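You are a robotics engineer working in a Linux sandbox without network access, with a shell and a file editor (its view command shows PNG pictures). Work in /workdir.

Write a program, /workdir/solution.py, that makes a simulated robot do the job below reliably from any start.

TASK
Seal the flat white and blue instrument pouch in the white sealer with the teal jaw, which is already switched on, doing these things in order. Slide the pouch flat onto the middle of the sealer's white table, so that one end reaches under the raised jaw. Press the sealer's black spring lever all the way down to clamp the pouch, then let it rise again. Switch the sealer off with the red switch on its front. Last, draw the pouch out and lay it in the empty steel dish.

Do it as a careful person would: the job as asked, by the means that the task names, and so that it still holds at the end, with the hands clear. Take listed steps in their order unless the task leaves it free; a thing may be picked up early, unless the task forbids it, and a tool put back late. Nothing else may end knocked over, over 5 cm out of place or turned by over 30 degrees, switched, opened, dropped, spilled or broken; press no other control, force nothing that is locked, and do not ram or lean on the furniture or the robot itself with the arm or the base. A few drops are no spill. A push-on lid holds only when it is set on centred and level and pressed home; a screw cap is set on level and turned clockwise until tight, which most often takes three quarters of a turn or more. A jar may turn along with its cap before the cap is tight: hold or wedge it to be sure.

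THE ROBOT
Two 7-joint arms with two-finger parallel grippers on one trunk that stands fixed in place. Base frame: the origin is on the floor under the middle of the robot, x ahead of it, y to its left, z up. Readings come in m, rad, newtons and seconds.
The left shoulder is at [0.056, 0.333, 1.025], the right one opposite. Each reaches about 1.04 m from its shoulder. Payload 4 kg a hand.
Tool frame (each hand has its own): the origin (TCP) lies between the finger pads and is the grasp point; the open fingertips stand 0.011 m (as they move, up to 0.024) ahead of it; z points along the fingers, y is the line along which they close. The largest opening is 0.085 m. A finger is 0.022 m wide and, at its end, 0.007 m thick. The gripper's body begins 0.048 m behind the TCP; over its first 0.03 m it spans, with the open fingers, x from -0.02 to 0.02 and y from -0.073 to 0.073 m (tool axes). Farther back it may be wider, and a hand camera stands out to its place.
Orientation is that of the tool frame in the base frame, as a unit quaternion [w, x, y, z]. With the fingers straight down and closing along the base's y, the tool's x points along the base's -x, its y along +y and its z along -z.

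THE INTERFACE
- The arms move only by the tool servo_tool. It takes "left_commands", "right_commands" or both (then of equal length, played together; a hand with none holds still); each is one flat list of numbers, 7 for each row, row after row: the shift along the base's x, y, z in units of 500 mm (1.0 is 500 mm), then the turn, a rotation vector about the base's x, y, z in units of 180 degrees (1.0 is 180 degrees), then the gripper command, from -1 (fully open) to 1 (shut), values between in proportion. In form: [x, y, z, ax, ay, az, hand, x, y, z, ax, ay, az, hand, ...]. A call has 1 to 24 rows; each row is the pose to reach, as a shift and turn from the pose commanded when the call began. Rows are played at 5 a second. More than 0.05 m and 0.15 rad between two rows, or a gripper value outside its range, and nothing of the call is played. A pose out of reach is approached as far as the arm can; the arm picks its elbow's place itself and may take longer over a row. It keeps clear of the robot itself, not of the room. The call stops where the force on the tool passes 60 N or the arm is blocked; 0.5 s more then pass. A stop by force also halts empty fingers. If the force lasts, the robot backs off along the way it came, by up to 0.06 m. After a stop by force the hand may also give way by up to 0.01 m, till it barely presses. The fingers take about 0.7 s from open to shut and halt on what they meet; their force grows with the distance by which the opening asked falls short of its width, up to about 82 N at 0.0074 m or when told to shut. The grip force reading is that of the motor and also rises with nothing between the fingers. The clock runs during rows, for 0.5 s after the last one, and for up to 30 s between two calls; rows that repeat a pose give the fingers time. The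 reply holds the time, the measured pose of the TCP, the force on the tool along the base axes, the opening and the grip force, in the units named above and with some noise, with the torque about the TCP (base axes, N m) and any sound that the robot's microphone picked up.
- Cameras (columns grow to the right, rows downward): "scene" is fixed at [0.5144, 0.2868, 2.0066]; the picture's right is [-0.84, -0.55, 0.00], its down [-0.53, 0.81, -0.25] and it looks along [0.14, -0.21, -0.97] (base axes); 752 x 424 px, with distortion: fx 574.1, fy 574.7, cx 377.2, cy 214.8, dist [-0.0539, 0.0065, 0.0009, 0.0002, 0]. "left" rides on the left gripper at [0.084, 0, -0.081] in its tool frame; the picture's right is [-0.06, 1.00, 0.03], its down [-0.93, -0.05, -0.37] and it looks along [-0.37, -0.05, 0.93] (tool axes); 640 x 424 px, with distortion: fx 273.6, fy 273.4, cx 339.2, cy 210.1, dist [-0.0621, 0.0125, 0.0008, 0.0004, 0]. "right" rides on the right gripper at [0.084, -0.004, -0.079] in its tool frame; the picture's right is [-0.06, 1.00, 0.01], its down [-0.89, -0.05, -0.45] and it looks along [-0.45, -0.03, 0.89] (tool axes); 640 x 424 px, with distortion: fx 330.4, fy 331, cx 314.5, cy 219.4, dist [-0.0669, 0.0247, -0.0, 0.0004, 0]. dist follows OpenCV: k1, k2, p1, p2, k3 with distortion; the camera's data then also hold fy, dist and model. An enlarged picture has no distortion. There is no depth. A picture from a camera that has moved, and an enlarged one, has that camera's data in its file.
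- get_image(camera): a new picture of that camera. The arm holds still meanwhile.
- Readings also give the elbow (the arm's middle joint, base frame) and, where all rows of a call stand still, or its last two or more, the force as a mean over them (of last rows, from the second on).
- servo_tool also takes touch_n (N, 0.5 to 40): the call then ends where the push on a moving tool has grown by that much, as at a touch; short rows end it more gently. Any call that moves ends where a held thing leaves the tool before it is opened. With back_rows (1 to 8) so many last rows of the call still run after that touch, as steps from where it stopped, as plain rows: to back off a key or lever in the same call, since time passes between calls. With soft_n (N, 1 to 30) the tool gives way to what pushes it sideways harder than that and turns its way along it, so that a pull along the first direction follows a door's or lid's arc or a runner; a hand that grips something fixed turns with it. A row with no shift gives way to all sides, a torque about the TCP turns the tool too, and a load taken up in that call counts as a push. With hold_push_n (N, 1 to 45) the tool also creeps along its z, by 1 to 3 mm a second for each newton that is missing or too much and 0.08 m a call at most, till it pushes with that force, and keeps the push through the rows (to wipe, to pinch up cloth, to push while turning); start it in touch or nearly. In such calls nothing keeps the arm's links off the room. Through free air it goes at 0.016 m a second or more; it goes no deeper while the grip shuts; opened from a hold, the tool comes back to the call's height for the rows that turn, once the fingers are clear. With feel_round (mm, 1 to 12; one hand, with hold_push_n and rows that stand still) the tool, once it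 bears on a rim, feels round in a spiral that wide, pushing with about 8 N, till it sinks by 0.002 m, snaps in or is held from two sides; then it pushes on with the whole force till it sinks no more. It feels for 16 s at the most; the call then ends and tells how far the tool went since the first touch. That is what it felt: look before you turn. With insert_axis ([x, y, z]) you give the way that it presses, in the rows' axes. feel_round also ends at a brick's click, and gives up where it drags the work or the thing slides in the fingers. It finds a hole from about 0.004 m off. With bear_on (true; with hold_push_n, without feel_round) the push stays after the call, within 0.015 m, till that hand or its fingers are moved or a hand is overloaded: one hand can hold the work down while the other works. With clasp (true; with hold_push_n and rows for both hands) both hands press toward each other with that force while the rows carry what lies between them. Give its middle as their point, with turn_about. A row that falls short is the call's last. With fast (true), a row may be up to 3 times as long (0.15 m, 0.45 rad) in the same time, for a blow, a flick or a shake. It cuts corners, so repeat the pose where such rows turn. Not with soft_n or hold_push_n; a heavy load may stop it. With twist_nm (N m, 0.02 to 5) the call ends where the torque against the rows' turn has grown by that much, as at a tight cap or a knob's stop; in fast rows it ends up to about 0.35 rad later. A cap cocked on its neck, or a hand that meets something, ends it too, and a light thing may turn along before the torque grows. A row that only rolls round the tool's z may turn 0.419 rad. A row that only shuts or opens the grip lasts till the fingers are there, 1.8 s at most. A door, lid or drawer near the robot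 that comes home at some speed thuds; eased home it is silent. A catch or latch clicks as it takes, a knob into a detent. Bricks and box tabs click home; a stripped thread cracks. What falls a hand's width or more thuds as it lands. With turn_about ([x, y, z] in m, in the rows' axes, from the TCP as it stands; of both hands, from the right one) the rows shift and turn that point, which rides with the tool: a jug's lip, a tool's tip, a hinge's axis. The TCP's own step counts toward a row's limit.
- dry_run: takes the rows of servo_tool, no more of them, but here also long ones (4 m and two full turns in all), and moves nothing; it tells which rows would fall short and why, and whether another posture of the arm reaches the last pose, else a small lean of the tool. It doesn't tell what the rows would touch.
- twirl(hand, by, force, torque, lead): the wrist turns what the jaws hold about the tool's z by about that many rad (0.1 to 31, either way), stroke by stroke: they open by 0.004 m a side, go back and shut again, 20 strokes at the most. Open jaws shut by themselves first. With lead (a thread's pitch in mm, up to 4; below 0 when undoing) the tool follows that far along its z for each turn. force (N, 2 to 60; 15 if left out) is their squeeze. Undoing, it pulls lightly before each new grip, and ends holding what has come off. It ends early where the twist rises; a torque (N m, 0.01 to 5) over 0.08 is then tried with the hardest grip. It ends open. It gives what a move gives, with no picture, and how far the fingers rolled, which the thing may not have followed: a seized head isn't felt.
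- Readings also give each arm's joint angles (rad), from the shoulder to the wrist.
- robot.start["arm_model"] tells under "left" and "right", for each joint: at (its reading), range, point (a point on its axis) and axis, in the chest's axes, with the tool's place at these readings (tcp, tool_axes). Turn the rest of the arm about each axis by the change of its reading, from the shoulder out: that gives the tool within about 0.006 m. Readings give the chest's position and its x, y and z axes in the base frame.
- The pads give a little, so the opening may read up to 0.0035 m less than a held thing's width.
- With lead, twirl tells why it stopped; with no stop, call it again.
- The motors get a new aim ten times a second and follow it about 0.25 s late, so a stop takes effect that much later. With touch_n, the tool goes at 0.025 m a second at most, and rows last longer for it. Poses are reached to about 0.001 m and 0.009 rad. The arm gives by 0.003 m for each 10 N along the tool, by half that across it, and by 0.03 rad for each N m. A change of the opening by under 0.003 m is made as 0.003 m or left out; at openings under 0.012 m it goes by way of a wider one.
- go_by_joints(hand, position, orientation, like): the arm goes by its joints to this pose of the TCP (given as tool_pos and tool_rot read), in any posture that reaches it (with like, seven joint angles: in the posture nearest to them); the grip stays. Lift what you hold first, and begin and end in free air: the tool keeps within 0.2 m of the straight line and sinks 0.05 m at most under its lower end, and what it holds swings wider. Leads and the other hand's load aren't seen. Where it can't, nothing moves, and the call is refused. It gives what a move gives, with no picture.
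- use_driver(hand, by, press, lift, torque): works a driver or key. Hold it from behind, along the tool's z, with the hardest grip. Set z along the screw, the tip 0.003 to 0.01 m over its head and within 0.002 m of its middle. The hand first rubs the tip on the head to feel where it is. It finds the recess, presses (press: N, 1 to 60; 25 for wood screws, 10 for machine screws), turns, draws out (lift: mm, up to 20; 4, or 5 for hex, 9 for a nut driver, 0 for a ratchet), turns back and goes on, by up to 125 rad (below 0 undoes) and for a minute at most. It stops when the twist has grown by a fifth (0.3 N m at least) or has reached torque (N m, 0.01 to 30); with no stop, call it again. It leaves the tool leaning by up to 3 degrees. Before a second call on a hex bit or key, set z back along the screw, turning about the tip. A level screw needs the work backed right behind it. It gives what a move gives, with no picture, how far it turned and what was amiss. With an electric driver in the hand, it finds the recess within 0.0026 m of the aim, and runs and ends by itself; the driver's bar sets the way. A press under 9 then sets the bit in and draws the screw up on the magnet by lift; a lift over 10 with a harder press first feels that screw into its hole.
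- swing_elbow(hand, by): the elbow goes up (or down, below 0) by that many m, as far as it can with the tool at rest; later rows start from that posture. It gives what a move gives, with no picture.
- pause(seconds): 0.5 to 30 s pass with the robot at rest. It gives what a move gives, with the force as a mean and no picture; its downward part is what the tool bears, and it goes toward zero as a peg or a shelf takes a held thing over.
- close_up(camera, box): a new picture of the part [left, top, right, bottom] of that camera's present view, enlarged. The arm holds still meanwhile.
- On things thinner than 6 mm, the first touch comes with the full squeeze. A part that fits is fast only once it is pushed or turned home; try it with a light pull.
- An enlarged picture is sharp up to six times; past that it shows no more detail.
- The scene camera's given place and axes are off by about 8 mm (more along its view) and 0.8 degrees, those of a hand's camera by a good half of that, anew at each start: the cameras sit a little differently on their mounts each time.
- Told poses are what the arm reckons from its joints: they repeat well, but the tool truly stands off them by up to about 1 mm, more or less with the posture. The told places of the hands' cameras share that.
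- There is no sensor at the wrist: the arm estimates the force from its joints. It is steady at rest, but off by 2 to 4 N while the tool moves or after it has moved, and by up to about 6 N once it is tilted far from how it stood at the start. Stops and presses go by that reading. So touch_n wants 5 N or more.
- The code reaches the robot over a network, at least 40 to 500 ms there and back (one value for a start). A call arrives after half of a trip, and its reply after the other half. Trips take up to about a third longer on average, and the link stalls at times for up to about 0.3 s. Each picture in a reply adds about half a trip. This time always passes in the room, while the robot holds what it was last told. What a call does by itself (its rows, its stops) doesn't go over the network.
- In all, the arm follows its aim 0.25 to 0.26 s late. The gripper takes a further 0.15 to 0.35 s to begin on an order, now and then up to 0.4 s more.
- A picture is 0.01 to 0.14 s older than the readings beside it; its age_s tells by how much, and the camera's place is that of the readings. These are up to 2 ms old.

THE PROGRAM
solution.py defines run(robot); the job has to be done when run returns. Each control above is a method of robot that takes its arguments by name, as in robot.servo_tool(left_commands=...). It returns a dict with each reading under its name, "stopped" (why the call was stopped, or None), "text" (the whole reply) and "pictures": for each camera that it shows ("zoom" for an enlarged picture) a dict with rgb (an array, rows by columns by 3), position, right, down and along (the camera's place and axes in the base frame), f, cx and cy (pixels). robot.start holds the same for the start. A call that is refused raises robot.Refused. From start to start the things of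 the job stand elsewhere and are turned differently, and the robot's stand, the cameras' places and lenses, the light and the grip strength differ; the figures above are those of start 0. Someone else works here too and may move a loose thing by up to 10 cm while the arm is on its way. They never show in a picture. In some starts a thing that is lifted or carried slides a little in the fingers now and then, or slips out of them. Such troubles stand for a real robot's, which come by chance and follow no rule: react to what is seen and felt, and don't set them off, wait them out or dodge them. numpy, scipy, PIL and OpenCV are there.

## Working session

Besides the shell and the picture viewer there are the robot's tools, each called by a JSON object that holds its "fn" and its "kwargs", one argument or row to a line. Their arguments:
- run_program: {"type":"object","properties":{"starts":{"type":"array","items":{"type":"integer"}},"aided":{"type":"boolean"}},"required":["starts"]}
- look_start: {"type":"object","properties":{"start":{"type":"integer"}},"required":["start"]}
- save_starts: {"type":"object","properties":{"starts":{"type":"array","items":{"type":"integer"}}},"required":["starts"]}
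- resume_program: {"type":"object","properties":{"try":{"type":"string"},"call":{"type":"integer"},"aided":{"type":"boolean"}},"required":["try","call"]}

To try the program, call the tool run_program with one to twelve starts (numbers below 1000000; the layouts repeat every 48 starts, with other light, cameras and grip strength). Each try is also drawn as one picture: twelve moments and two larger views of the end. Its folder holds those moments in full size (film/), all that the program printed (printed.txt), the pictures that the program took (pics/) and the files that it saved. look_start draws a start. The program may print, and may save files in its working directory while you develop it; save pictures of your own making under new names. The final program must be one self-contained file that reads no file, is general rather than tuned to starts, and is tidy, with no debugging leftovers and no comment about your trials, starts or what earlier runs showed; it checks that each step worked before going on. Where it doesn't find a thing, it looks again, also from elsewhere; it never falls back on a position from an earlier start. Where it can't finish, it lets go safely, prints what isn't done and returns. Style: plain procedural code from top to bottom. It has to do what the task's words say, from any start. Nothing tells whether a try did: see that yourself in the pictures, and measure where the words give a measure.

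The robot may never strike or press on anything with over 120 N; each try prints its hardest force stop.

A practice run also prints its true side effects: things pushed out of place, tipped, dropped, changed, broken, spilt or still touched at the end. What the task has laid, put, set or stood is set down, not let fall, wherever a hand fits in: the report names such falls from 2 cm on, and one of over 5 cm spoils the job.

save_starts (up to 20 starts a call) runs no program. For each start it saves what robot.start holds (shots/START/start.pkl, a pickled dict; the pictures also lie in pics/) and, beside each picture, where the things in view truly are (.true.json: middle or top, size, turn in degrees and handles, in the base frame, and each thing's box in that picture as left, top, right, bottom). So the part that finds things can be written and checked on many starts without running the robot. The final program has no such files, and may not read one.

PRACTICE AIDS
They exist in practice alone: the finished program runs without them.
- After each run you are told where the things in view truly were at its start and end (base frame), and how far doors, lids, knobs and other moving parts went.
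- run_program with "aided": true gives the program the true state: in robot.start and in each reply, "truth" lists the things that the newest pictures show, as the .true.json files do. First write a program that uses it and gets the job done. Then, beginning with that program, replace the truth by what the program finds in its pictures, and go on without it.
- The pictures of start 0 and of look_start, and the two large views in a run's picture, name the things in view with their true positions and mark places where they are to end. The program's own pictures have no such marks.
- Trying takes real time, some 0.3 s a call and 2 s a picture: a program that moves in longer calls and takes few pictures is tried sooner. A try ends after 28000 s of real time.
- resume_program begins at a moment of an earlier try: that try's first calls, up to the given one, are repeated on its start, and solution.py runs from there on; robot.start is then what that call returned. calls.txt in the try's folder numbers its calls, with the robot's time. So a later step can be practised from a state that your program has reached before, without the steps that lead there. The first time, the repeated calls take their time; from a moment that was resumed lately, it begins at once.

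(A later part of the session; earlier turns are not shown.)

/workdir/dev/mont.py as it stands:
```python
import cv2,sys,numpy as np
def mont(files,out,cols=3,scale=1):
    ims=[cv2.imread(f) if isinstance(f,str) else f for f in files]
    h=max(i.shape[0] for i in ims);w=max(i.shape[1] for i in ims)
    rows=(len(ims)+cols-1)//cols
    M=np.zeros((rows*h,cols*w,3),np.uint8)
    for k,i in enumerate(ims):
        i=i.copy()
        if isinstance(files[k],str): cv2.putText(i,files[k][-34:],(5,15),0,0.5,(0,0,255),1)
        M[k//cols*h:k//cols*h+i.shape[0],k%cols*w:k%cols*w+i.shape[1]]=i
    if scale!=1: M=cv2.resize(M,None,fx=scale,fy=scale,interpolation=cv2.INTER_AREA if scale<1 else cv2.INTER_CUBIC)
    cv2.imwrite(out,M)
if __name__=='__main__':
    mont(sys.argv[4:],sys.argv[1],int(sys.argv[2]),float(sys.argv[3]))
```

```bash
cd /workdir; cat > dev/base.py <<'E'
import numpy as np
import cv2
from scipy.spatial.transform import Rotation as Rot

UP = np.array([0.0, 0.0, 1.0])
S = {}

def keep(r):
    S['r'] = r
    return r

def pose(hand):
    r = S['r']
    w, x, y, z = r[hand + '_tool_rot']
    return np.array(r[hand + '_tool_pos'], float), Rot.from_quat([x, y, z, w])

def tool(yaw, pitch=0.0, roll=0.0):
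    """Fingers down, heading yaw; pitch leans the fingers toward the heading."""
    return Rot.from_euler('z', yaw) * Rot.from_euler('y', np.pi - pitch) * Rot.from_euler('z', roll)

def gcmd(opening):
    return float(np.clip(1 - 2 * opening / 0.085, -1, 1))

def move(robot, hand, pts, grip=None, step=0.04, turn=0.13, hold=0, **kw):
    if grip is not None:
        S[hand + 'g'] = grip
    g = S.get(hand + 'g', -1.0)
    p, R = S.get(hand + 'c') or pose(hand)
    seq = []
    a, A = p, R
    for b, B in pts:
        b = np.array(b, float)
        rv = (B * A.inv()).as_rotvec()
        n = max(1, int(np.ceil(max(np.linalg.norm(b - a) / step, np.linalg.norm(rv) / turn))))
        for i in range(1, n + 1):
            seq.append((a + (b - a) * i / n, Rot.from_rotvec(rv * i / n) * A))
        a, A = b, B
    seq += [(a, A)] * hold
    while seq:
        part, seq = seq[:20], seq[20:]
        rows = []
        for b, B in part:
            rows += list((b - p) / 0.5) + list((B * R.inv()).as_rotvec() / np.pi) + [g]
        r = keep(robot.servo_tool(**{hand + '_commands': [float(v) for v in rows]}, **kw))
        if r['stopped']:
            S[hand + 'c'] = None
            print('STOP', r['stopped'])
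            return r
        p, R = part[-1]
        S[hand + 'c'] = (p, R)
    return r

def show(tag, hand):
    r = S['r']
    print(tag, 't', r['clock'], 'p', r[hand + '_tool_pos'], 'F', r[hand + '_ft_force'], 'T', r[hand + '_torque'], 'open', r[hand + '_opening'], 'gf', r[hand + '_gripper_force'], 'q', r[hand + '_joint angles'], {k: v for k, v in r.items() if 'sound' in k}, r['stopped'])

def truth(r):
    for t in r.get('truth') or []:
        S.setdefault('T', {})[t['name']] = t
    return S['T']
E
cat dev/base.py > solution.py; cat >> solution.py <<'E'

def run(robot):
    keep(robot.start)
    T = truth(robot.start)
    tb = np.array(T['sealer table']['top']); yaw = np.radians(T['sealer table']['yaw'] + 90)
    u = np.array([np.cos(yaw), np.sin(yaw), 0]); v = np.cross(UP, u)
    P = np.array(T['instrument pouch']['centre']); D = np.array(T['instrument dish']['centre'])
    r = move(robot, 'left', [(tb - 0.12 * u + 0.22 * UP, tool(yaw))])
    print(r['text'], r.keys(), r['pictures'].keys())
    r = robot.get_image(camera='left'); print(r['text'], r.keys())
    r = move(robot, 'left', [(tb - 0.17 * u + 0.06 * UP, tool(yaw, 0.6))]); show('a', 'left')
    robot.get_image(camera='left')
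    r = move(robot, 'left', [(tb - 0.17 * u - 0.075 * v + 0.0 * UP, tool(yaw, 0.5))]); show('a', 'left')
    robot.get_image(camera='left')
    r = robot.close_up(camera='left', box=[240, 200, 480, 360]); print({k: v for k, v in r['pictures']['zoom'].items() if k != 'rgb'}, r['pictures']['zoom']['rgb'].shape)
    r = move(robot, 'left', [(tb - 0.2 * u + 0.0 * UP, tool(yaw, 0.0))]); show('a', 'left')
    robot.get_image(camera='left')
    r = move(robot, 'left', [(P + 0.08 * UP + 0.03*u, tool(0))]); show('a', 'left')
    robot.get_image(camera='left')
    r = move(robot, 'left', [(P + 0.03 * UP - 0.1*u, tool(0, 0.6))]); show('a', 'left')
    robot.get_image(camera='left')
    r = move(robot, 'left', [(P + 0.3 * UP - 0.1*u, tool(0, 0))]); show('a', 'left')
    r = move(robot, 'right', [(D + 0.2 * UP, tool(0)), (D + 0.1 * UP + 0.03*u, tool(0))]); show('a', 'right')
    robot.get_image(camera='right')
    r = move(robot, 'right', [(D + 0.2 * UP, tool(0)), (P + 0.15 * UP - 0.16 * v, tool(np.pi/2, 0.5)), (P + 0.04 * UP - 0.16 * v, tool(np.pi/2, 0.5))]); show('a', 'right')
    robot.get_image(camera='right')
    robot.close_up(camera='right', box=[200, 200, 440, 400])
    r = move(robot, 'right', [(P + 0.25 * UP - 0.16 * v, tool(np.pi/2, 0.5)), (tb - 0.22 * v - 0.05*u + 0.2 * UP, tool(yaw + 1.2, 0.5)), (tb - 0.20 * v - 0.05*u + 0.08 * UP, tool(yaw + 1.2, 0.5))]); show('a', 'right')
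    robot.get_image(camera='right')
    robot.close_up(camera='scene', box=[100, 140, 320, 360])
    robot.close_up(camera='scene', box=[420, 90, 540, 200])
E
```

```text
(no output)
```

{"fn": "run_program", "kwargs": {
  "starts": [0],
  "aided": true
}}

```text
start 0: the program ran to its end; ended at 31 s after 23 calls; force stops 0; side effects: sealer bar was not taken as far as it goes; picture: runs/003_start0/film.png
truly, at the start (base frame, m): instrument pouch middle [0.515, 0.252, 0.864], turned -170.0 degrees; sealer table top [0.842, 0.283, 0.909], turned -88.0 degrees; sealer lever middle [0.903, 0.285, 0.985], turned to -0.0 degrees (shut 0.0, open 28.0); pouch sealer power switch middle [0.736, 0.205, 0.888], turned to 12.0 degrees (shut -12.0, open 12.0); instrument dish middle [0.586, -0.22, 0.867], turned 100.0 degrees; autoclave start button middle [0.57, 0.562, 1.029], slid to -0.0 (shut 0.0, open 0.003); autoclave power switch middle [0.565, 0.612, 1.029], turned to -12.0 degrees (shut -12.0, open 12.0); autoclave vent valve middle [0.561, 0.586, 0.944], turned to 0.0 degrees (shut 0.0, open 90.0)
truly, at the end (base frame, m): instrument pouch middle [0.515, 0.252, 0.864], turned -170.0 degrees; sealer table top [0.842, 0.283, 0.909], turned -88.0 degrees; sealer lever middle [0.903, 0.285, 0.985], turned to -0.0 degrees (shut 0.0, open 28.0); pouch sealer power switch middle [0.736, 0.205, 0.888], turned to 12.0 degrees (shut -12.0, open 12.0); instrument dish middle [0.586, -0.22, 0.867], turned 100.0 degrees; ultrasonic bath lid middle [0.885, -0.128, 0.995], turned to -0.0 degrees (shut 0.0, open 100.0); autoclave start button middle [0.57, 0.562, 1.029], slid to -0.0 (shut 0.0, open 0.003); ultrasonic bath start button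 middle [0.821, -0.204, 0.893], slid to -0.0 (shut 0.0, open 0.003); ultrasonic bath middle [0.888, -0.127, 0.925], turned -85.0 degrees; glove drawer middle [0.731, -0.161, 0.717], slid to 0.0 (shut 0.0, open 0.45); autoclave power switch middle [0.565, 0.612, 1.029], turned to -12.0 degrees (shut -12.0, open 12.0)
truly, parts that move: sealer lever turns from 0 (shut) to 28 (open) degrees: -0 at the start, -0 to -0 on the way, -0 at the end; pouch sealer power switch turns from -12 (shut) to 12 (open) degrees: 12 at the start, 12 to 12 on the way, 12 at the end; autoclave start button slides from 0 (shut) to 3 (open) mm: -0 at the start, -0 to -0 on the way, -0 at the end; autoclave power switch turns from -12 (shut) to 12 (open) degrees: -12 at the start, -12 to -12 on the way, -12 at the end; autoclave vent valve turns from 0 (shut) to 90 (open) degrees: 0 at the start, 0 to 0 on the way, 0 at the end; cleaning drawer slides from 0 (shut) to 450 (open) mm: 0 at the start, 0 to 0 on the way, 0 at the end; glove drawer slides from 0 (shut) to 450 (open) mm: 0 at the start, 0 to 0 on the way, 0 at the end; ultrasonic bath lid turns from 0 (shut) to 100 (open) degrees: -0 at the start, -0 to -0 on the way, -0 at the end

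right_joint angles: [0.641, 0.229, -0.073, 1.154, 0.017, 1.759, 2.433]
right_elbow: [0.1389, -0.2782, 1.4348]
left joints allow a turn about the tool's z of: [0.175, -6.109]
chest position: [0.0001, 0.0001, 1.0248]
chest axes: [[1.0, 0.0, 0.0], [0.0, 1.0, 0.0], [0.0, 0.0, 1.0]] dict_keys(['stopped', 'text', 'clock', 'left_tool_pos', 'left_tool_rot', 'left_ft_force', 'left_torque', 'left_opening', 'left_gripper_force', 'left_joint angles', 'left_elbow', 'left hand out of reach, approached as far as the arm can', 'right_tool_pos', 'right_tool_rot', 'right_ft_force', 'right_torque', 'right_opening', 'right_gripper_force', 'right_joint angles', 'right_elbow', "left joints allow a turn about the tool's z of", 'chest position', 'chest axes', 'truth', 'pictures']) dict_keys([])
taken dict_keys(['stopped', 'text', 'taken', 'truth', 'pictures'])
a t 7.3 p [0.5996, 0.2741, 0.981] F [1.3, 0.3, -0.7] T [0.14, -0.17, 0.02] open 0.0852 gf 0.1 q [-0.438, 0.407, -0.806, 1.916, 1.002, 0.532, 2.091] {} None
a t 8.9 p [0.6019, 0.1994, 0.9203] F [-0.2, -0.2, 0.5] T [0.12, -0.08, 0.04] open 0.0852 gf 0.1 q [-0.159, 0.565, -0.716, 1.838, 1.079, 0.642, 1.897] {} None
{'position': array([0.4898, 0.1968, 0.9512]), 'right': array([0.0445, 0.9989, 0.0122]), 'down': array([ 0.6356, -0.0376,  0.7712]), 'along': array([ 0.7707, -0.0265, -0.6366]), 'f': 700.2, 'cx': 264.1, 'cy': 26.3, 'age_s': 0.101} (422, 640, 3)
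a t 11.0 p [0.5693, 0.2729, 0.9212] F [-0.8, 0.6, -0.7] T [-0.01, -0.09, -0.12] open 0.0852 gf 0.0 q [-0.408, 0.789, -0.97, 1.447, 0.668, 1.246, 2.485] {} None
a t 13.3 p [0.4724, 0.2503, 0.9553] F [0.0, 0.0, 0.5] T [0.03, -0.03, -0.13] open 0.0852 gf 0.0 q [-0.508, 0.59, -1.086, 1.707, 0.555, 1.19, 2.426] {} None
a t 16.0 p [0.363, 0.2466, 0.9131] F [0.3, 0.1, 0.1] T [0.05, -0.08, -0.12] open 0.0852 gf 0.0 q [-0.689, 0.077, -1.204, 2.531, 1.199, 0.326, 1.538] {} None
a t 20.8 p [0.3632, 0.2458, 1.1831] F [-0.5, 0.6, 0.0] T [0.02, -0.02, 0.1] open 0.0852 gf 0.1 q [-0.36, 0.117, -0.703, 1.328, 0.045, 1.81, 2.813] {} None
a t 23.7 p [0.6161, -0.2198, 0.9673] F [-0.3, -1.4, 0.1] T [0.21, -0.01, 0.07] open 0.0852 gf 0.5 q [0.202, 0.672, 0.019, 1.148, -0.012, 1.321, 2.957] {} None
a t 28.2 p [0.53, 0.0461, 1.0202] F [0.7, -2.4, 2.3] T [0.15, 0.04, 0.01] open 0.0852 gf 0.2 q [0.103, 1.459, -2.342, 1.299, 1.66, 1.902, 3.058] {} None
a t 29.7 p [0.528, 0.0462, 1.0437] F [1.8, -1.2, 0.4] T [0.15, 0.25, 0.01] open 0.0852 gf 0.2 q [0.11, 1.407, -2.34, 1.253, 1.63, 1.911, 3.063] {} None
```

```bash
cd /workdir; ls runs/003_start0 runs/003_start0/*/; cat runs/003_start0/calls.txt | cut -c1-250; head -30 runs/003_start0/printed.txt
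```

```text
runs/003_start0:
calls.txt
film
film.png
pics
printed.txt
solution.py

runs/003_start0/film/:
00_0s.png
01_0s.png
02_7s.png
03_7s.png
04_13s.png
05_13s.png
06_21s.png
07_21s.png
08_28s.png
09_28s.png
10_31s.png
11_31s.png

runs/003_start0/pics/:
000_left.json
000_left.png
000_right.json
000_right.png
000_scene.json
000_scene.png
002_left.json
002_left.png
005_left.json
005_left.png
007_left.json
007_left.png
008_zoom.json
008_zoom.png
010_left.json
010_left.png
013_left.json
013_left.png
015_left.json
015_left.png
019_right.json
019_right.png
022_right.json
022_right.png
023_zoom.json
023_zoom.png
025_right.json
025_right.png
026_zoom.json
026_zoom.png
027_zoom.json
027_zoom.png
1 3.7 s servo_tool
2 3.9 s get_image
3 7.3 s servo_tool
4 7.5 s get_image
5 8.9 s servo_tool
6 9.1 s get_image
7 9.4 s close_up
8 11.0 s servo_tool
9 11.2 s get_image
10 13.3 s servo_tool
11 13.6 s get_image
12 16.0 s servo_tool
13 16.2 s get_image
14 20.8 s servo_tool
15 23.7 s servo_tool
16 23.9 s get_image
17 28.2 s servo_tool
18 28.4 s get_image
19 28.7 s close_up
20 29.7 s servo_tool
21 29.9 s get_image
22 30.2 s close_up
23 30.5 s close_up
clock: 3.7
left_tool_pos: [0.6491, 0.2759, 1.1404]
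left_tool_rot: [0.001, -0.012, 1.0, 0.001]
left_ft_force: [-0.9, -0.1, -0.1]
left_torque: [0.06, -0.14, -0.07]
left_opening: 0.0852
left_gripper_force: 0.1
left_joint angles: [0.017, 0.86, -0.572, 0.265, 0.485, 2.051, 2.939]
left_elbow: [0.377, 0.3311, 1.302]
left hand out of reach, approached as far as the arm can: row 8 (row 8: joint 6 at its end (1 is at the shoulder); short by 0.035 m and 0.0 rad)
right_tool_pos: [0.3693, -0.0715, 1.1846]
right_tool_rot: [0.0, 0.0, 1.0, 0.0]
right_ft_force: [0.0, -0.3, -0.2]
right_torque: [0.01, 0.07, 0.04]
right_opening: 0.0852
right_gripper_force: 0.0
right_joint angles: [0.641, 0.229, -0.073, 1.154, 0.017, 1.759, 2.433]
right_elbow: [0.1389, -0.2782, 1.4348]
left joints allow a turn about the tool's z of: [0.175, -6.109]
chest position: [0.0001, 0.0001, 1.0248]
chest axes: [[1.0, 0.0, 0.0], [0.0, 1.0, 0.0], [0.0, 0.0, 1.0]] dict_keys(['stopped', 'text', 'clock', 'left_tool_pos', 'left_tool_rot', 'left_ft_force', 'left_torque', 'left_opening', 'left_gripper_force', 'left_joint angles', 'left_elbow', 'left hand out of reach, approached as far as the arm can', 'right_tool_pos', 'right_tool_rot', 'right_ft_force', 'right_torque', 'right_opening', 'right_gripper_force', 'right_joint angles', 'right_elbow', "left joints allow a turn about the tool's z of", 'chest position', 'chest axes', 'truth', 'pictures']) dict_keys([])
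taken dict_keys(['stopped', 'text', 'taken', 'truth', 'pictures'])
a t 7.3 p [0.5996, 0.2741, 0.981] F [1.3, 0.3, -0.7] T [0.14, -0.17, 0.02] open 0.0852 gf 0.1 q [-0.438, 0.407, -0.806, 1.916, 1.002, 0.532, 2.091] {} None
a t 8.9 p [0.6019, 0.1994, 0.9203] F [-0.2, -0.2, 0.5] T [0.12, -0.08, 0.04] open 0.0852 gf 0.1 q [-0.159, 0.565, -0.716, 1.838, 1.079, 0.642, 1.897] {} None
{'position': array([0.4898, 0.1968, 0.9512]), 'right': array([0.0445, 0.9989, 0.0122]), 'down': array([ 0.6356, -0.0376,  0.7712]), 'along': array([ 0.7707, -0.0265, -0.6366]), 'f': 700.2, 'cx': 264.1, 'cy': 26.3, 'age_s': 0.101} (422, 640, 3)
a t 11.0 p [0.5693, 0.2729, 0.9212] F [-0.8, 0.6, -0.7] T [-0.01, -0.09, -0.12] open 0.0852 gf 0.0 q [-0.408, 0.789, -0.97, 1.447, 0.668, 1.246, 2.485] {} None
a t 13.3 p [0.4724, 0.2503, 0.9553] F [0.0, 0.0, 0.5] T [0.03, -0.03, -0.13] open 0.0852 gf 0.0 q [-0.508, 0.59, -1.086, 1.707, 0.555, 1.19, 2.426] {} None
a t 16.0 p [0.363, 0.2466, 0.9131] F [0.3, 0.1, 0.1] T [0.05, -0.08, -0.12] open 0.0852 gf 0.0 q [-0.689, 0.077, -1.204, 2.531, 1.199, 0.326, 1.538] {} None
a t 20.8 p [0.3632, 0.2458, 1.1831] F [-0.5, 0.6, 0.0] T [0.02, -0.02, 0.1] open 0.0852 gf 0.1 q [-0.36, 0.117, -0.703, 1.328, 0.045, 1.81, 2.813] {} None
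a t 23.7 p [0.6161, -0.2198, 0.9673] F [-0.3, -1.4, 0.1] T [0.21, -0.01, 0.07] open 0.0852 gf 0.5 q [0.202, 0.672, 0.019, 1.148, -0.012, 1.321, 2.957] {} None
```

View /workdir/runs/003_start0/film.png

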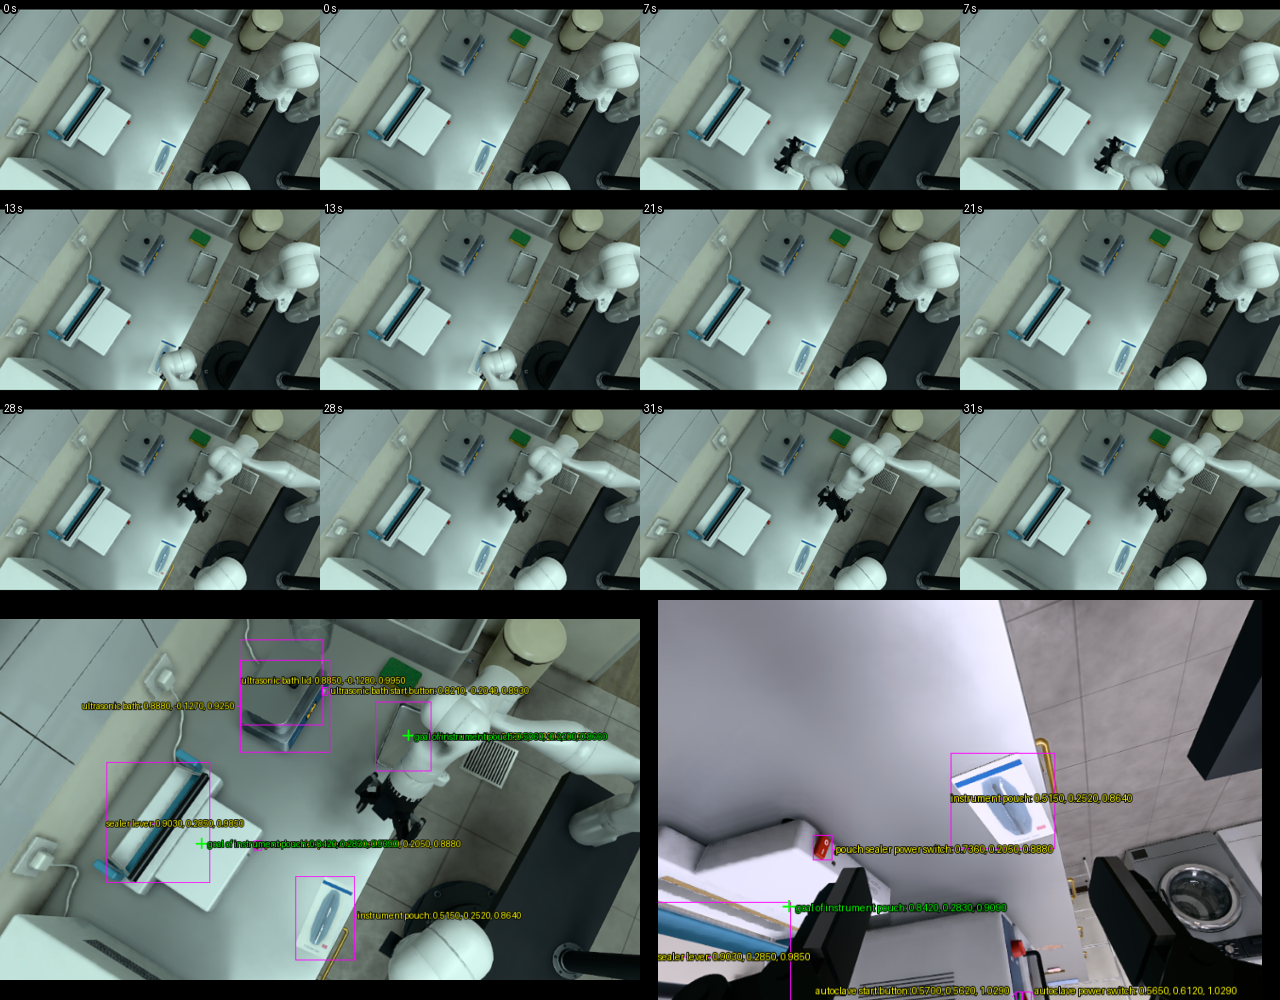

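```bash
cd /workdir; d=runs/003_start0/pics; python3 dev/mont.py view/a.png 3 1 $d/002_left.png $d/005_left.png $d/007_left.png $d/008_zoom.png $d/010_left.png $d/013_left.png $d/015_left.png $d/019_right.png $d/022_right.png; python3 dev/mont.py view/b.png 2 1 $d/026_zoom.png $d/027_zoom.png; cat $d/026_zoom.json
```

```text
{"position": [0.5144, 0.2868, 2.0066], "right": [-0.8355, -0.5496, 0.0], "down": [-0.5326, 0.8097, -0.2462], "along": [0.1353, -0.2057, -0.9692], "f": 1082.5, "cx": 695.4, "cy": 143.0, "age_s": 0.1}
```

View /workdir/view/a.png

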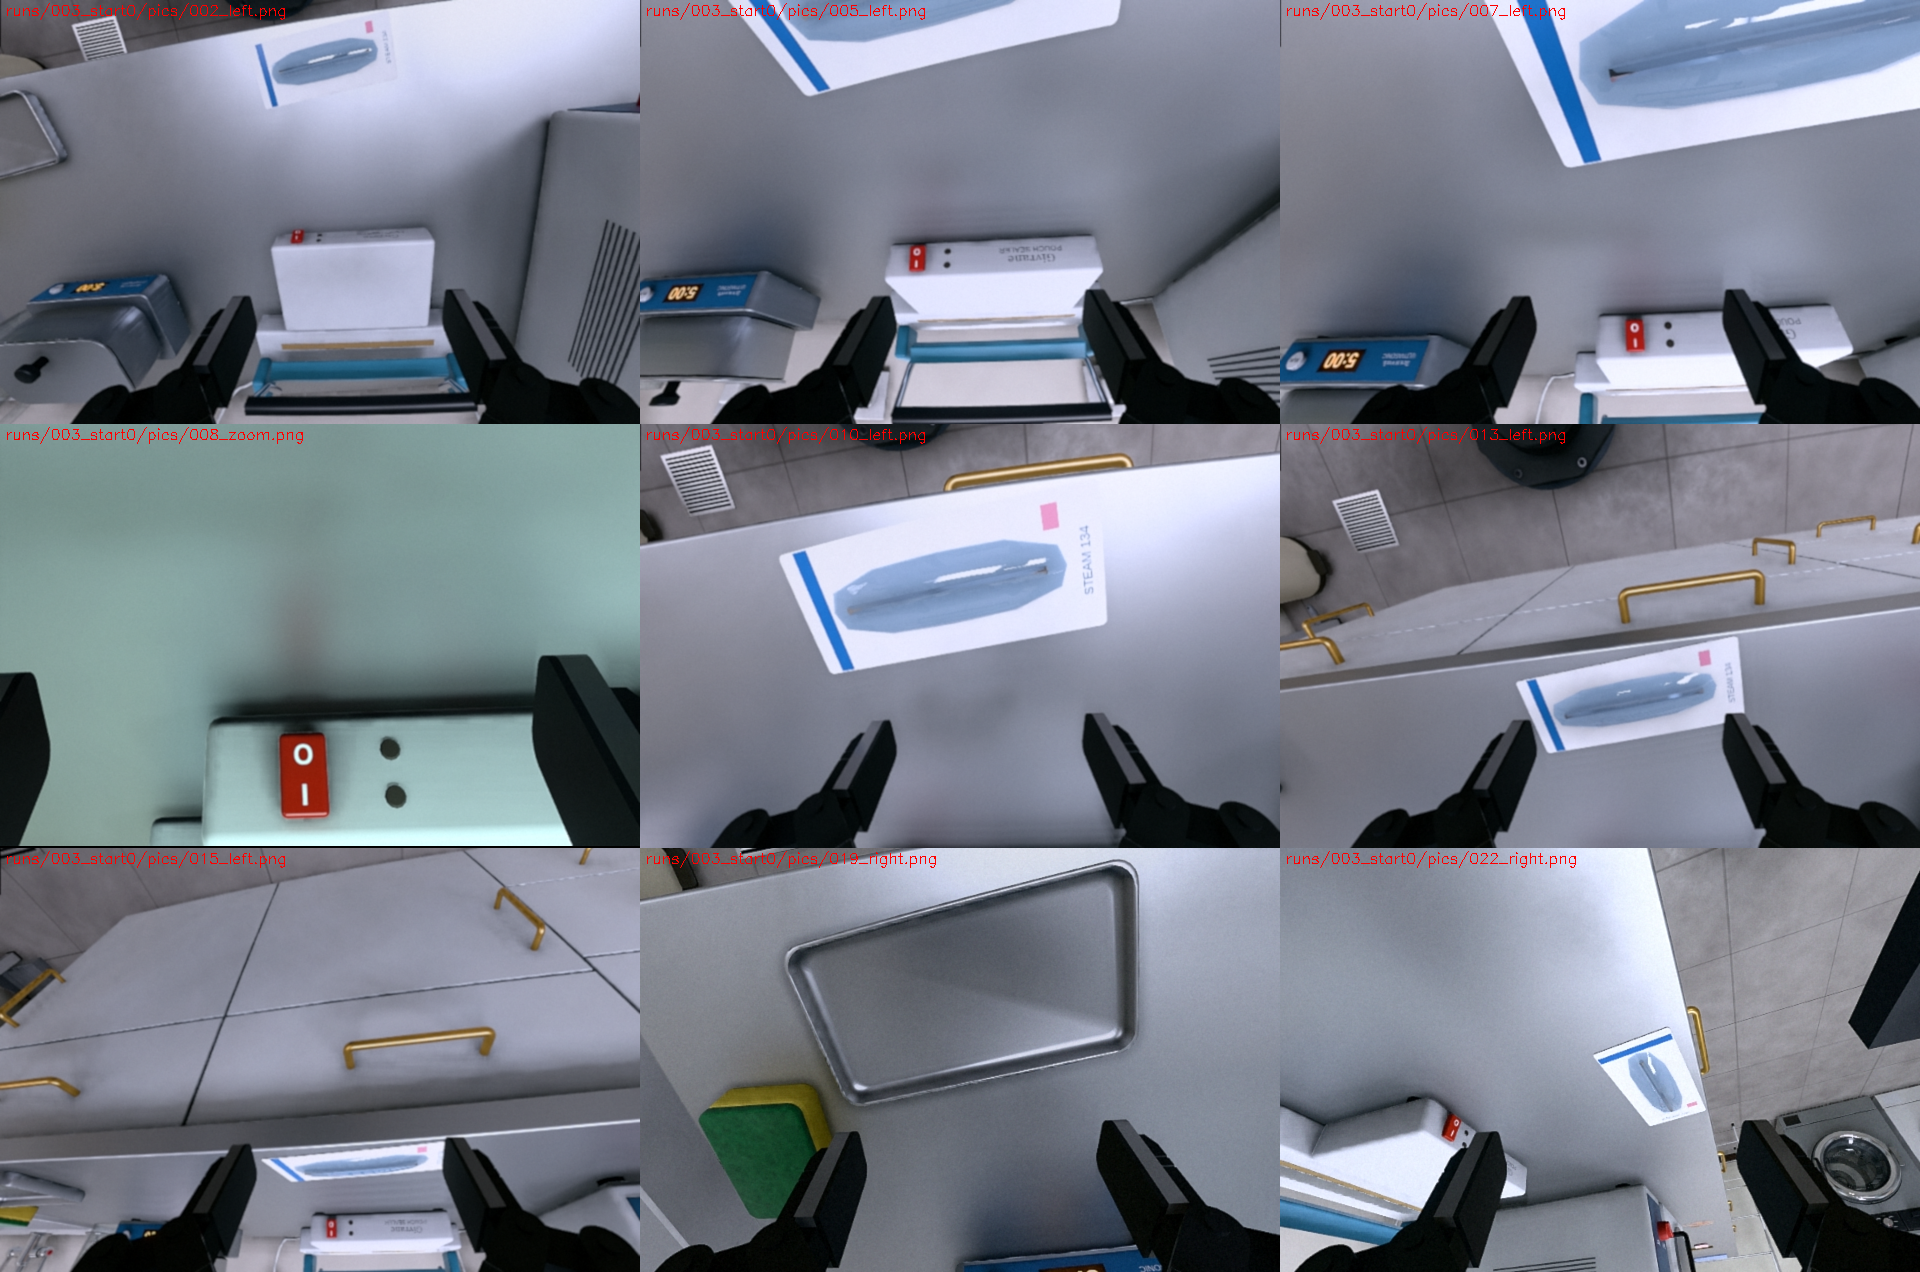

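View /workdir/view/b.png

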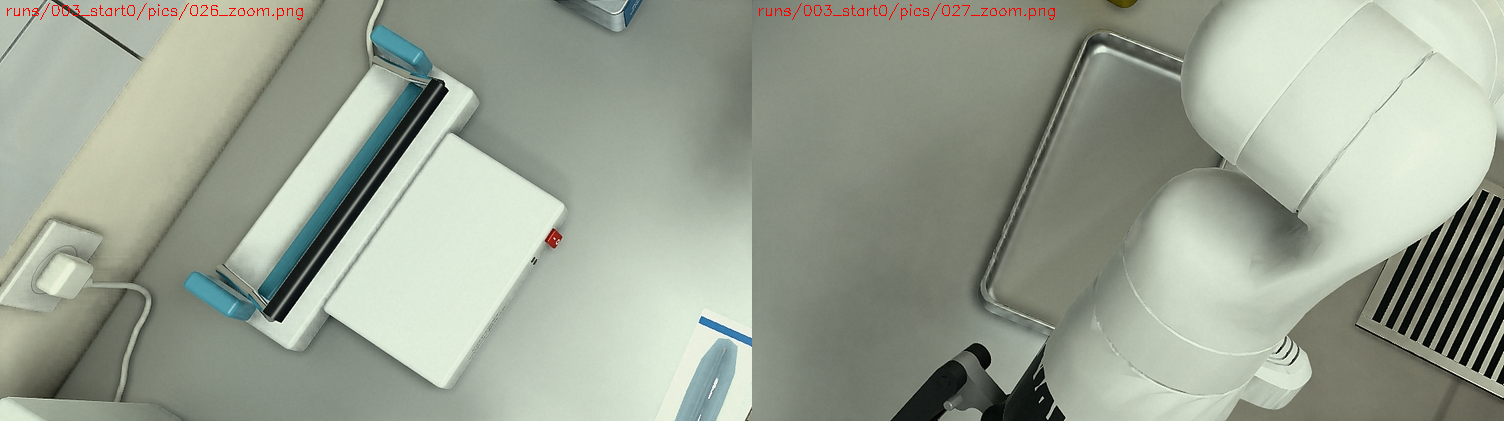

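```bash
cd /workdir; cat > dev/cam.py <<'E'
import cv2, json, numpy as np, glob
def load(path):
    c=json.load(open(path.replace('.png','.json')))
    c={k:(np.array(v,float) if isinstance(v,list) else v) for k,v in c.items()}
    c['rgb']=cv2.imread(path)[:,:,::-1].copy()
    return c
def project(c,P):
    P=np.asarray(P,float); d=P-c['position']
    z=d@c['along']; x=d@c['right']/z; y=d@c['down']/z
    k1,k2,p1,p2,k3=c.get('dist',np.zeros(5)); r=x*x+y*y; s=1+k1*r+k2*r*r+k3*r**3
    return np.stack([c['cx']+c['f']*(x*s+2*p1*x*y+p2*(r+2*x*x)), c['cy']+c.get('fy',c['f'])*(y*s+p1*(r+2*y*y)+2*p2*x*y)],-1)
def ortho(c,o,u,v,a,b,res):
    A,B=np.meshgrid(np.arange(a[0],a[1],res),np.arange(b[0],b[1],res))
    px=project(c,o+A[...,None]*u+B[...,None]*v).astype(np.float32)
    return cv2.remap(c['rgb'],px[...,0],px[...,1],cv2.INTER_CUBIC)
def grid(im,a,b,res,step=0.01):
    im=im[:,:,::-1].copy()
    for k in range(int(np.ceil(a[0]/step)),int(a[1]/step)+1):
        x=int(round((k*step-a[0])/res)); im[::6,min(x,im.shape[1]-1)]=(0,0,255) if k%5==0 else (0,160,0)
        if k%2==0: cv2.putText(im,str(int(round(k*step*1000))),(x-8,12),0,0.35,(0,0,255),1)
    for k in range(int(np.ceil(b[0]/step)),int(b[1]/step)+1):
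        y=int(round((k*step-b[0])/res)); im[min(y,im.shape[0]-1),::6]=(0,0,255) if k%5==0 else (0,160,0)
        if k%2==0: cv2.putText(im,str(int(round(k*step*1000))),(0,y+4),0,0.35,(0,0,255),1)
    return im
def truth(s):
    T={}
    for f in glob.glob(f'/workdir/shots/{s}/pics/*.true.json'):
        for t in json.load(open(f))['things']: T[t['name']]=t
    return T
E
cat > dev/m1.py <<'E'
from cam import *
from mont import mont
d='/workdir/runs/003_start0/pics/'
Z=np.array([0,0,1.])
def ax(y): 
    y=np.radians(y); u=np.array([np.cos(y),np.sin(y),0]); return u,np.cross(Z,u)
ims=[]
u,v=ax(-170+90)
a=(-.11,.11);b=(-.065,.065);r=0.00025
ims.append(grid(ortho(load(d+'010_left.png'),np.array([.515,.252,.860]),u,v,a,b,r),a,b,r))
ims.append(grid(ortho(load(d+'013_left.png'),np.array([.515,.252,.860]),u,v,a,b,r),a,b,r))
ims.append(grid(ortho(load(d+'007_left.png'),np.array([.515,.252,.860]),u,v,a,b,r),a,b,r))
ims.append(grid(ortho(load(d+'015_left.png'),np.array([.515,.252,.860]),u,v,a,b,r),a,b,r))
ims.append(grid(ortho(load(d+'022_right.png'),np.array([.515,.252,.860]),u,v,a,b,r),a,b,r))
u,v=ax(100)
ims.append(grid(ortho(load(d+'019_right.png'),np.array([.586,-.22,.875]),u,v,a,b,r),a,b,r))
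mont(ims,'/workdir/view/a.png',2)
ims=[]
u,v=ax(2); T=np.array([.842,.283,.909])
a=(-.18,.18);b=(-.14,.2);r=0.0005
for f in ['002_left','005_left','026_zoom']:
    ims.append(grid(ortho(load(d+f+'.png'),T,v,u,a,b,r),a,b,r))
a=(-.11,-.03);b=(-.06,.01);r=0.00012
ims.append(grid(ortho(load(d+'008_zoom.png'),T-0.1125*u,v,Z,a,b,r),a,b,r))
mont(ims,'/workdir/view/b.png',2)
E
cd dev; python3 m1.py
```

```text
(no output)
```

View /workdir/view/a.png

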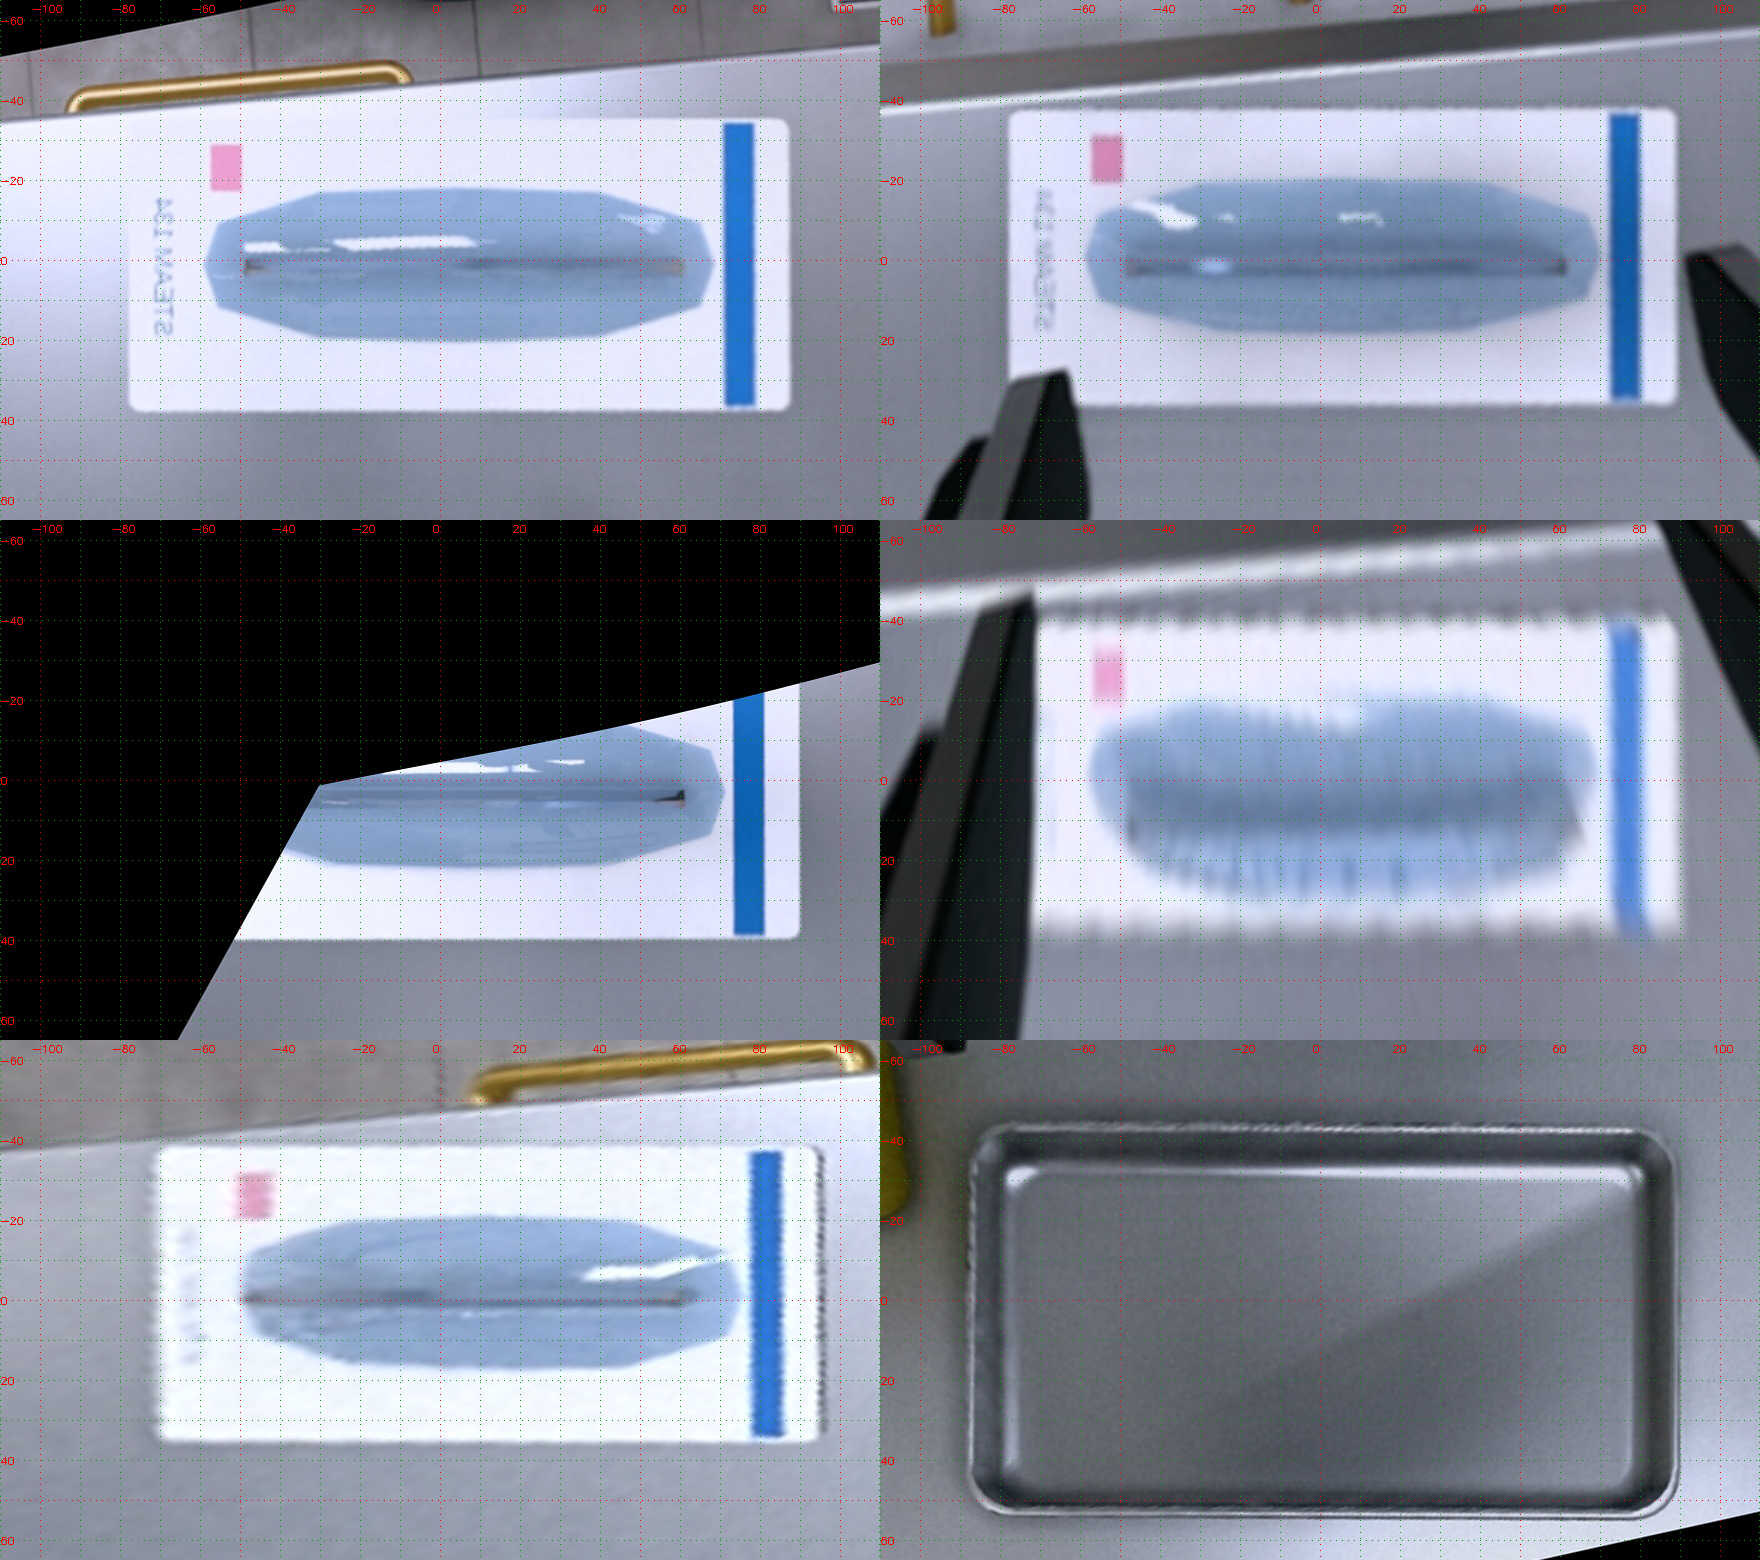

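View /workdir/view/b.png

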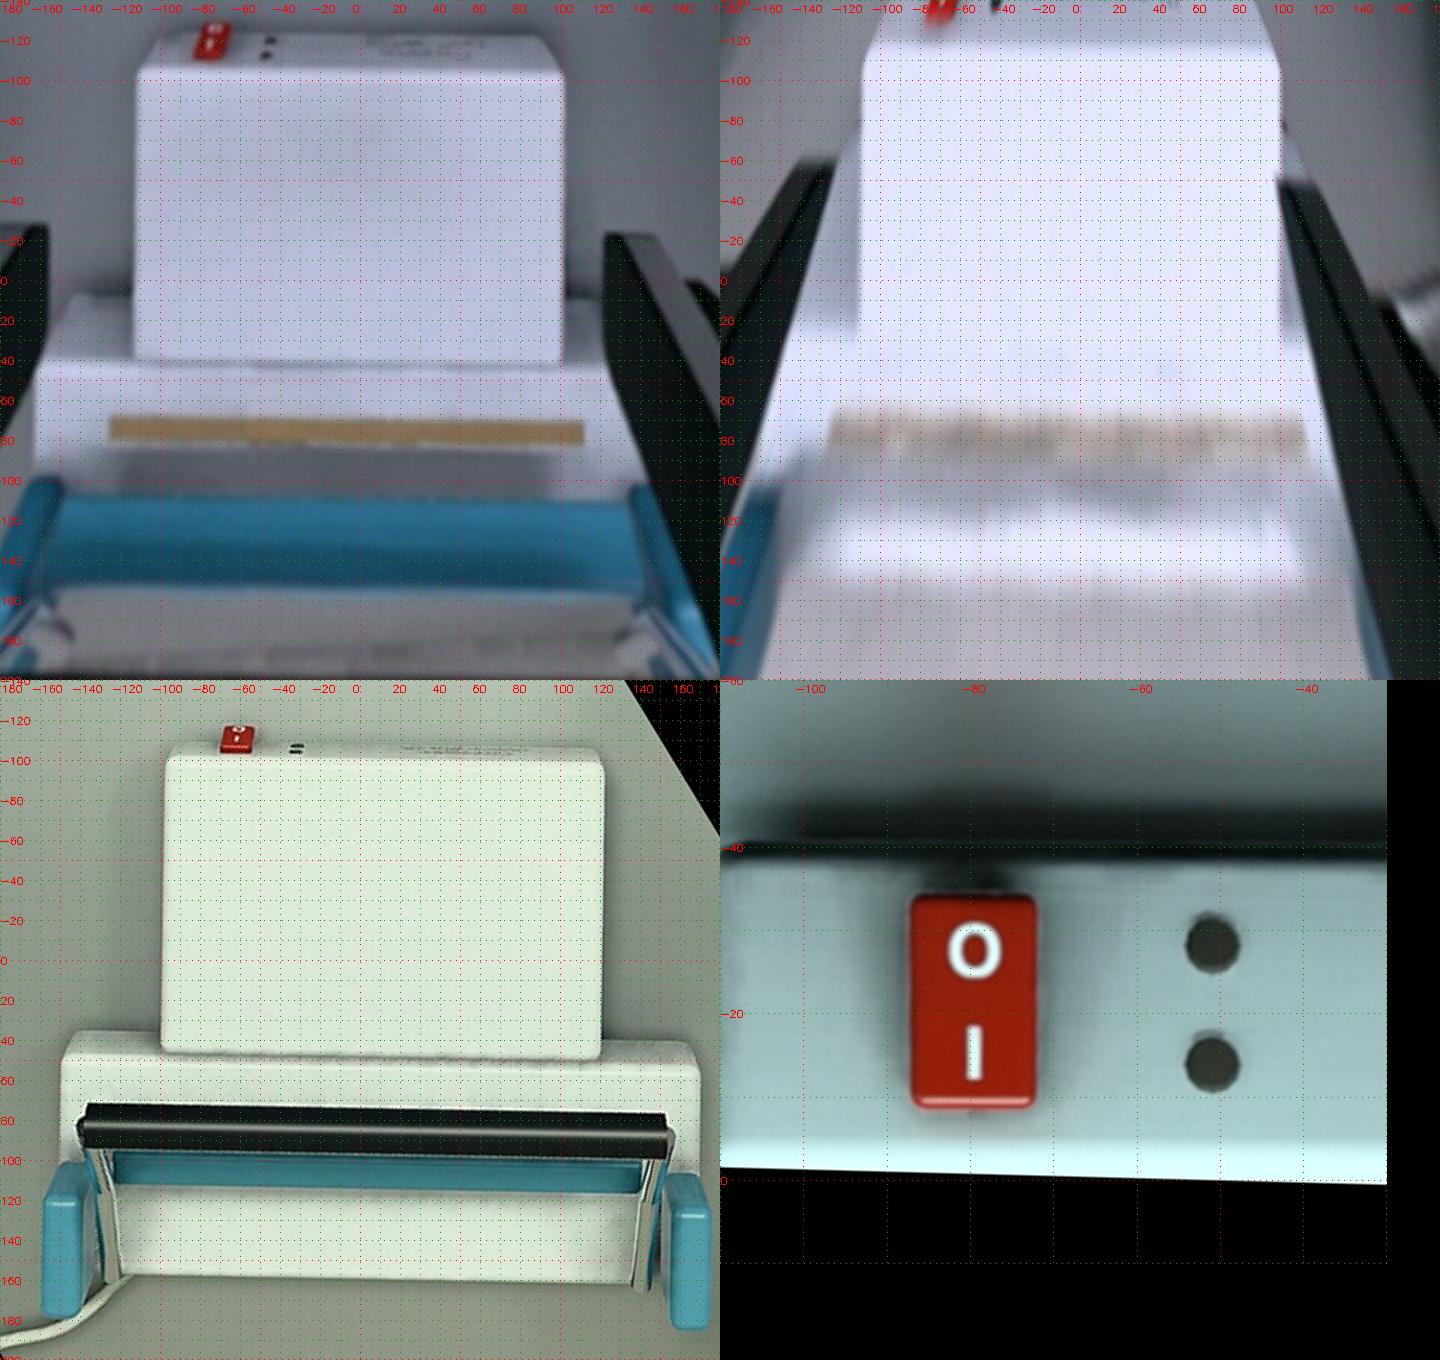

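```bash
cd /workdir; python3 - <<'E'
s=open('dev/base.py').read()
s=s.replace("p, R = S.get(hand + 'c') or pose(hand)","p, R = pose(hand)")
s=s.replace("""        if r['stopped']:
""","""        for k in r:
            if 'reach' in k: print('REACH', r[k])
        if r['stopped']:
""")
open('dev/base.py','w').write(s)
E
cat dev/base.py > solution.py; cat >> solution.py <<'E'

def run(robot):
    keep(robot.start)
    T = truth(robot.start)
    P = np.array(T['instrument pouch']['centre']); P[2] = T['instrument pouch']['foot_top_z'][0]
    yaw = np.radians(100)
    u = np.array([np.cos(yaw), np.sin(yaw), 0]); v = np.cross(UP, u)
    R = tool(yaw)
    h = 'left'
    move(robot, h, [(P + 0.15 * UP, tool(0))], grip=1); show('a', h)
    try:
        r = keep(robot.go_by_joints(hand=h, position=list(P + 0.12 * UP), orientation=list(np.roll(R.as_quat(), 1)))); show('j', h)
    except robot.Refused as e:
        print('refused', e)
    def probe(q, tag, g):
        move(robot, h, [(q + 0.045 * UP, R)], grip=g, hold=3)
        move(robot, h, [(q + 0.04 * UP, R)], hold=2); show(tag + ' free', h)
        r = move(robot, h, [(q + 0.002 * UP, R)], step=0.002, touch_n=6); show(tag + ' touch', h)
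        keep(robot.pause(seconds=0.5)); show(tag + ' rest', h)
        move(robot, h, [(q + 0.045 * UP, R)]); show(tag + ' up', h)
        return r
    r = probe(P - 0.08 * v, 'counter', 1); print(r['text'])
    probe(P - 0.036 * v, 'margin', 1)
    probe(P - 0.026 * v, 'v26', 1)
    probe(P - 0.020 * v, 'v20', 1)
    probe(P - 0.014 * v, 'v14', 1)
    probe(P, 'mid', 1)
    probe(P + 0.06 * u, 'u60', 1)
    probe(P + 0.085 * u, 'u85', 1)
    probe(P - 0.07 * u, 'u-70', 1)
    probe(P - 0.09 * u, 'u-90', 1)
    probe(P - 0.11 * v, 'open', -1)
    probe(P - 0.11 * v, 'o75', gcmd(0.075))
    probe(P - 0.11 * v, 'o55', gcmd(0.055))
    probe(P - 0.11 * v, 'o35', gcmd(0.035))
E
```

```text
(no output)
```

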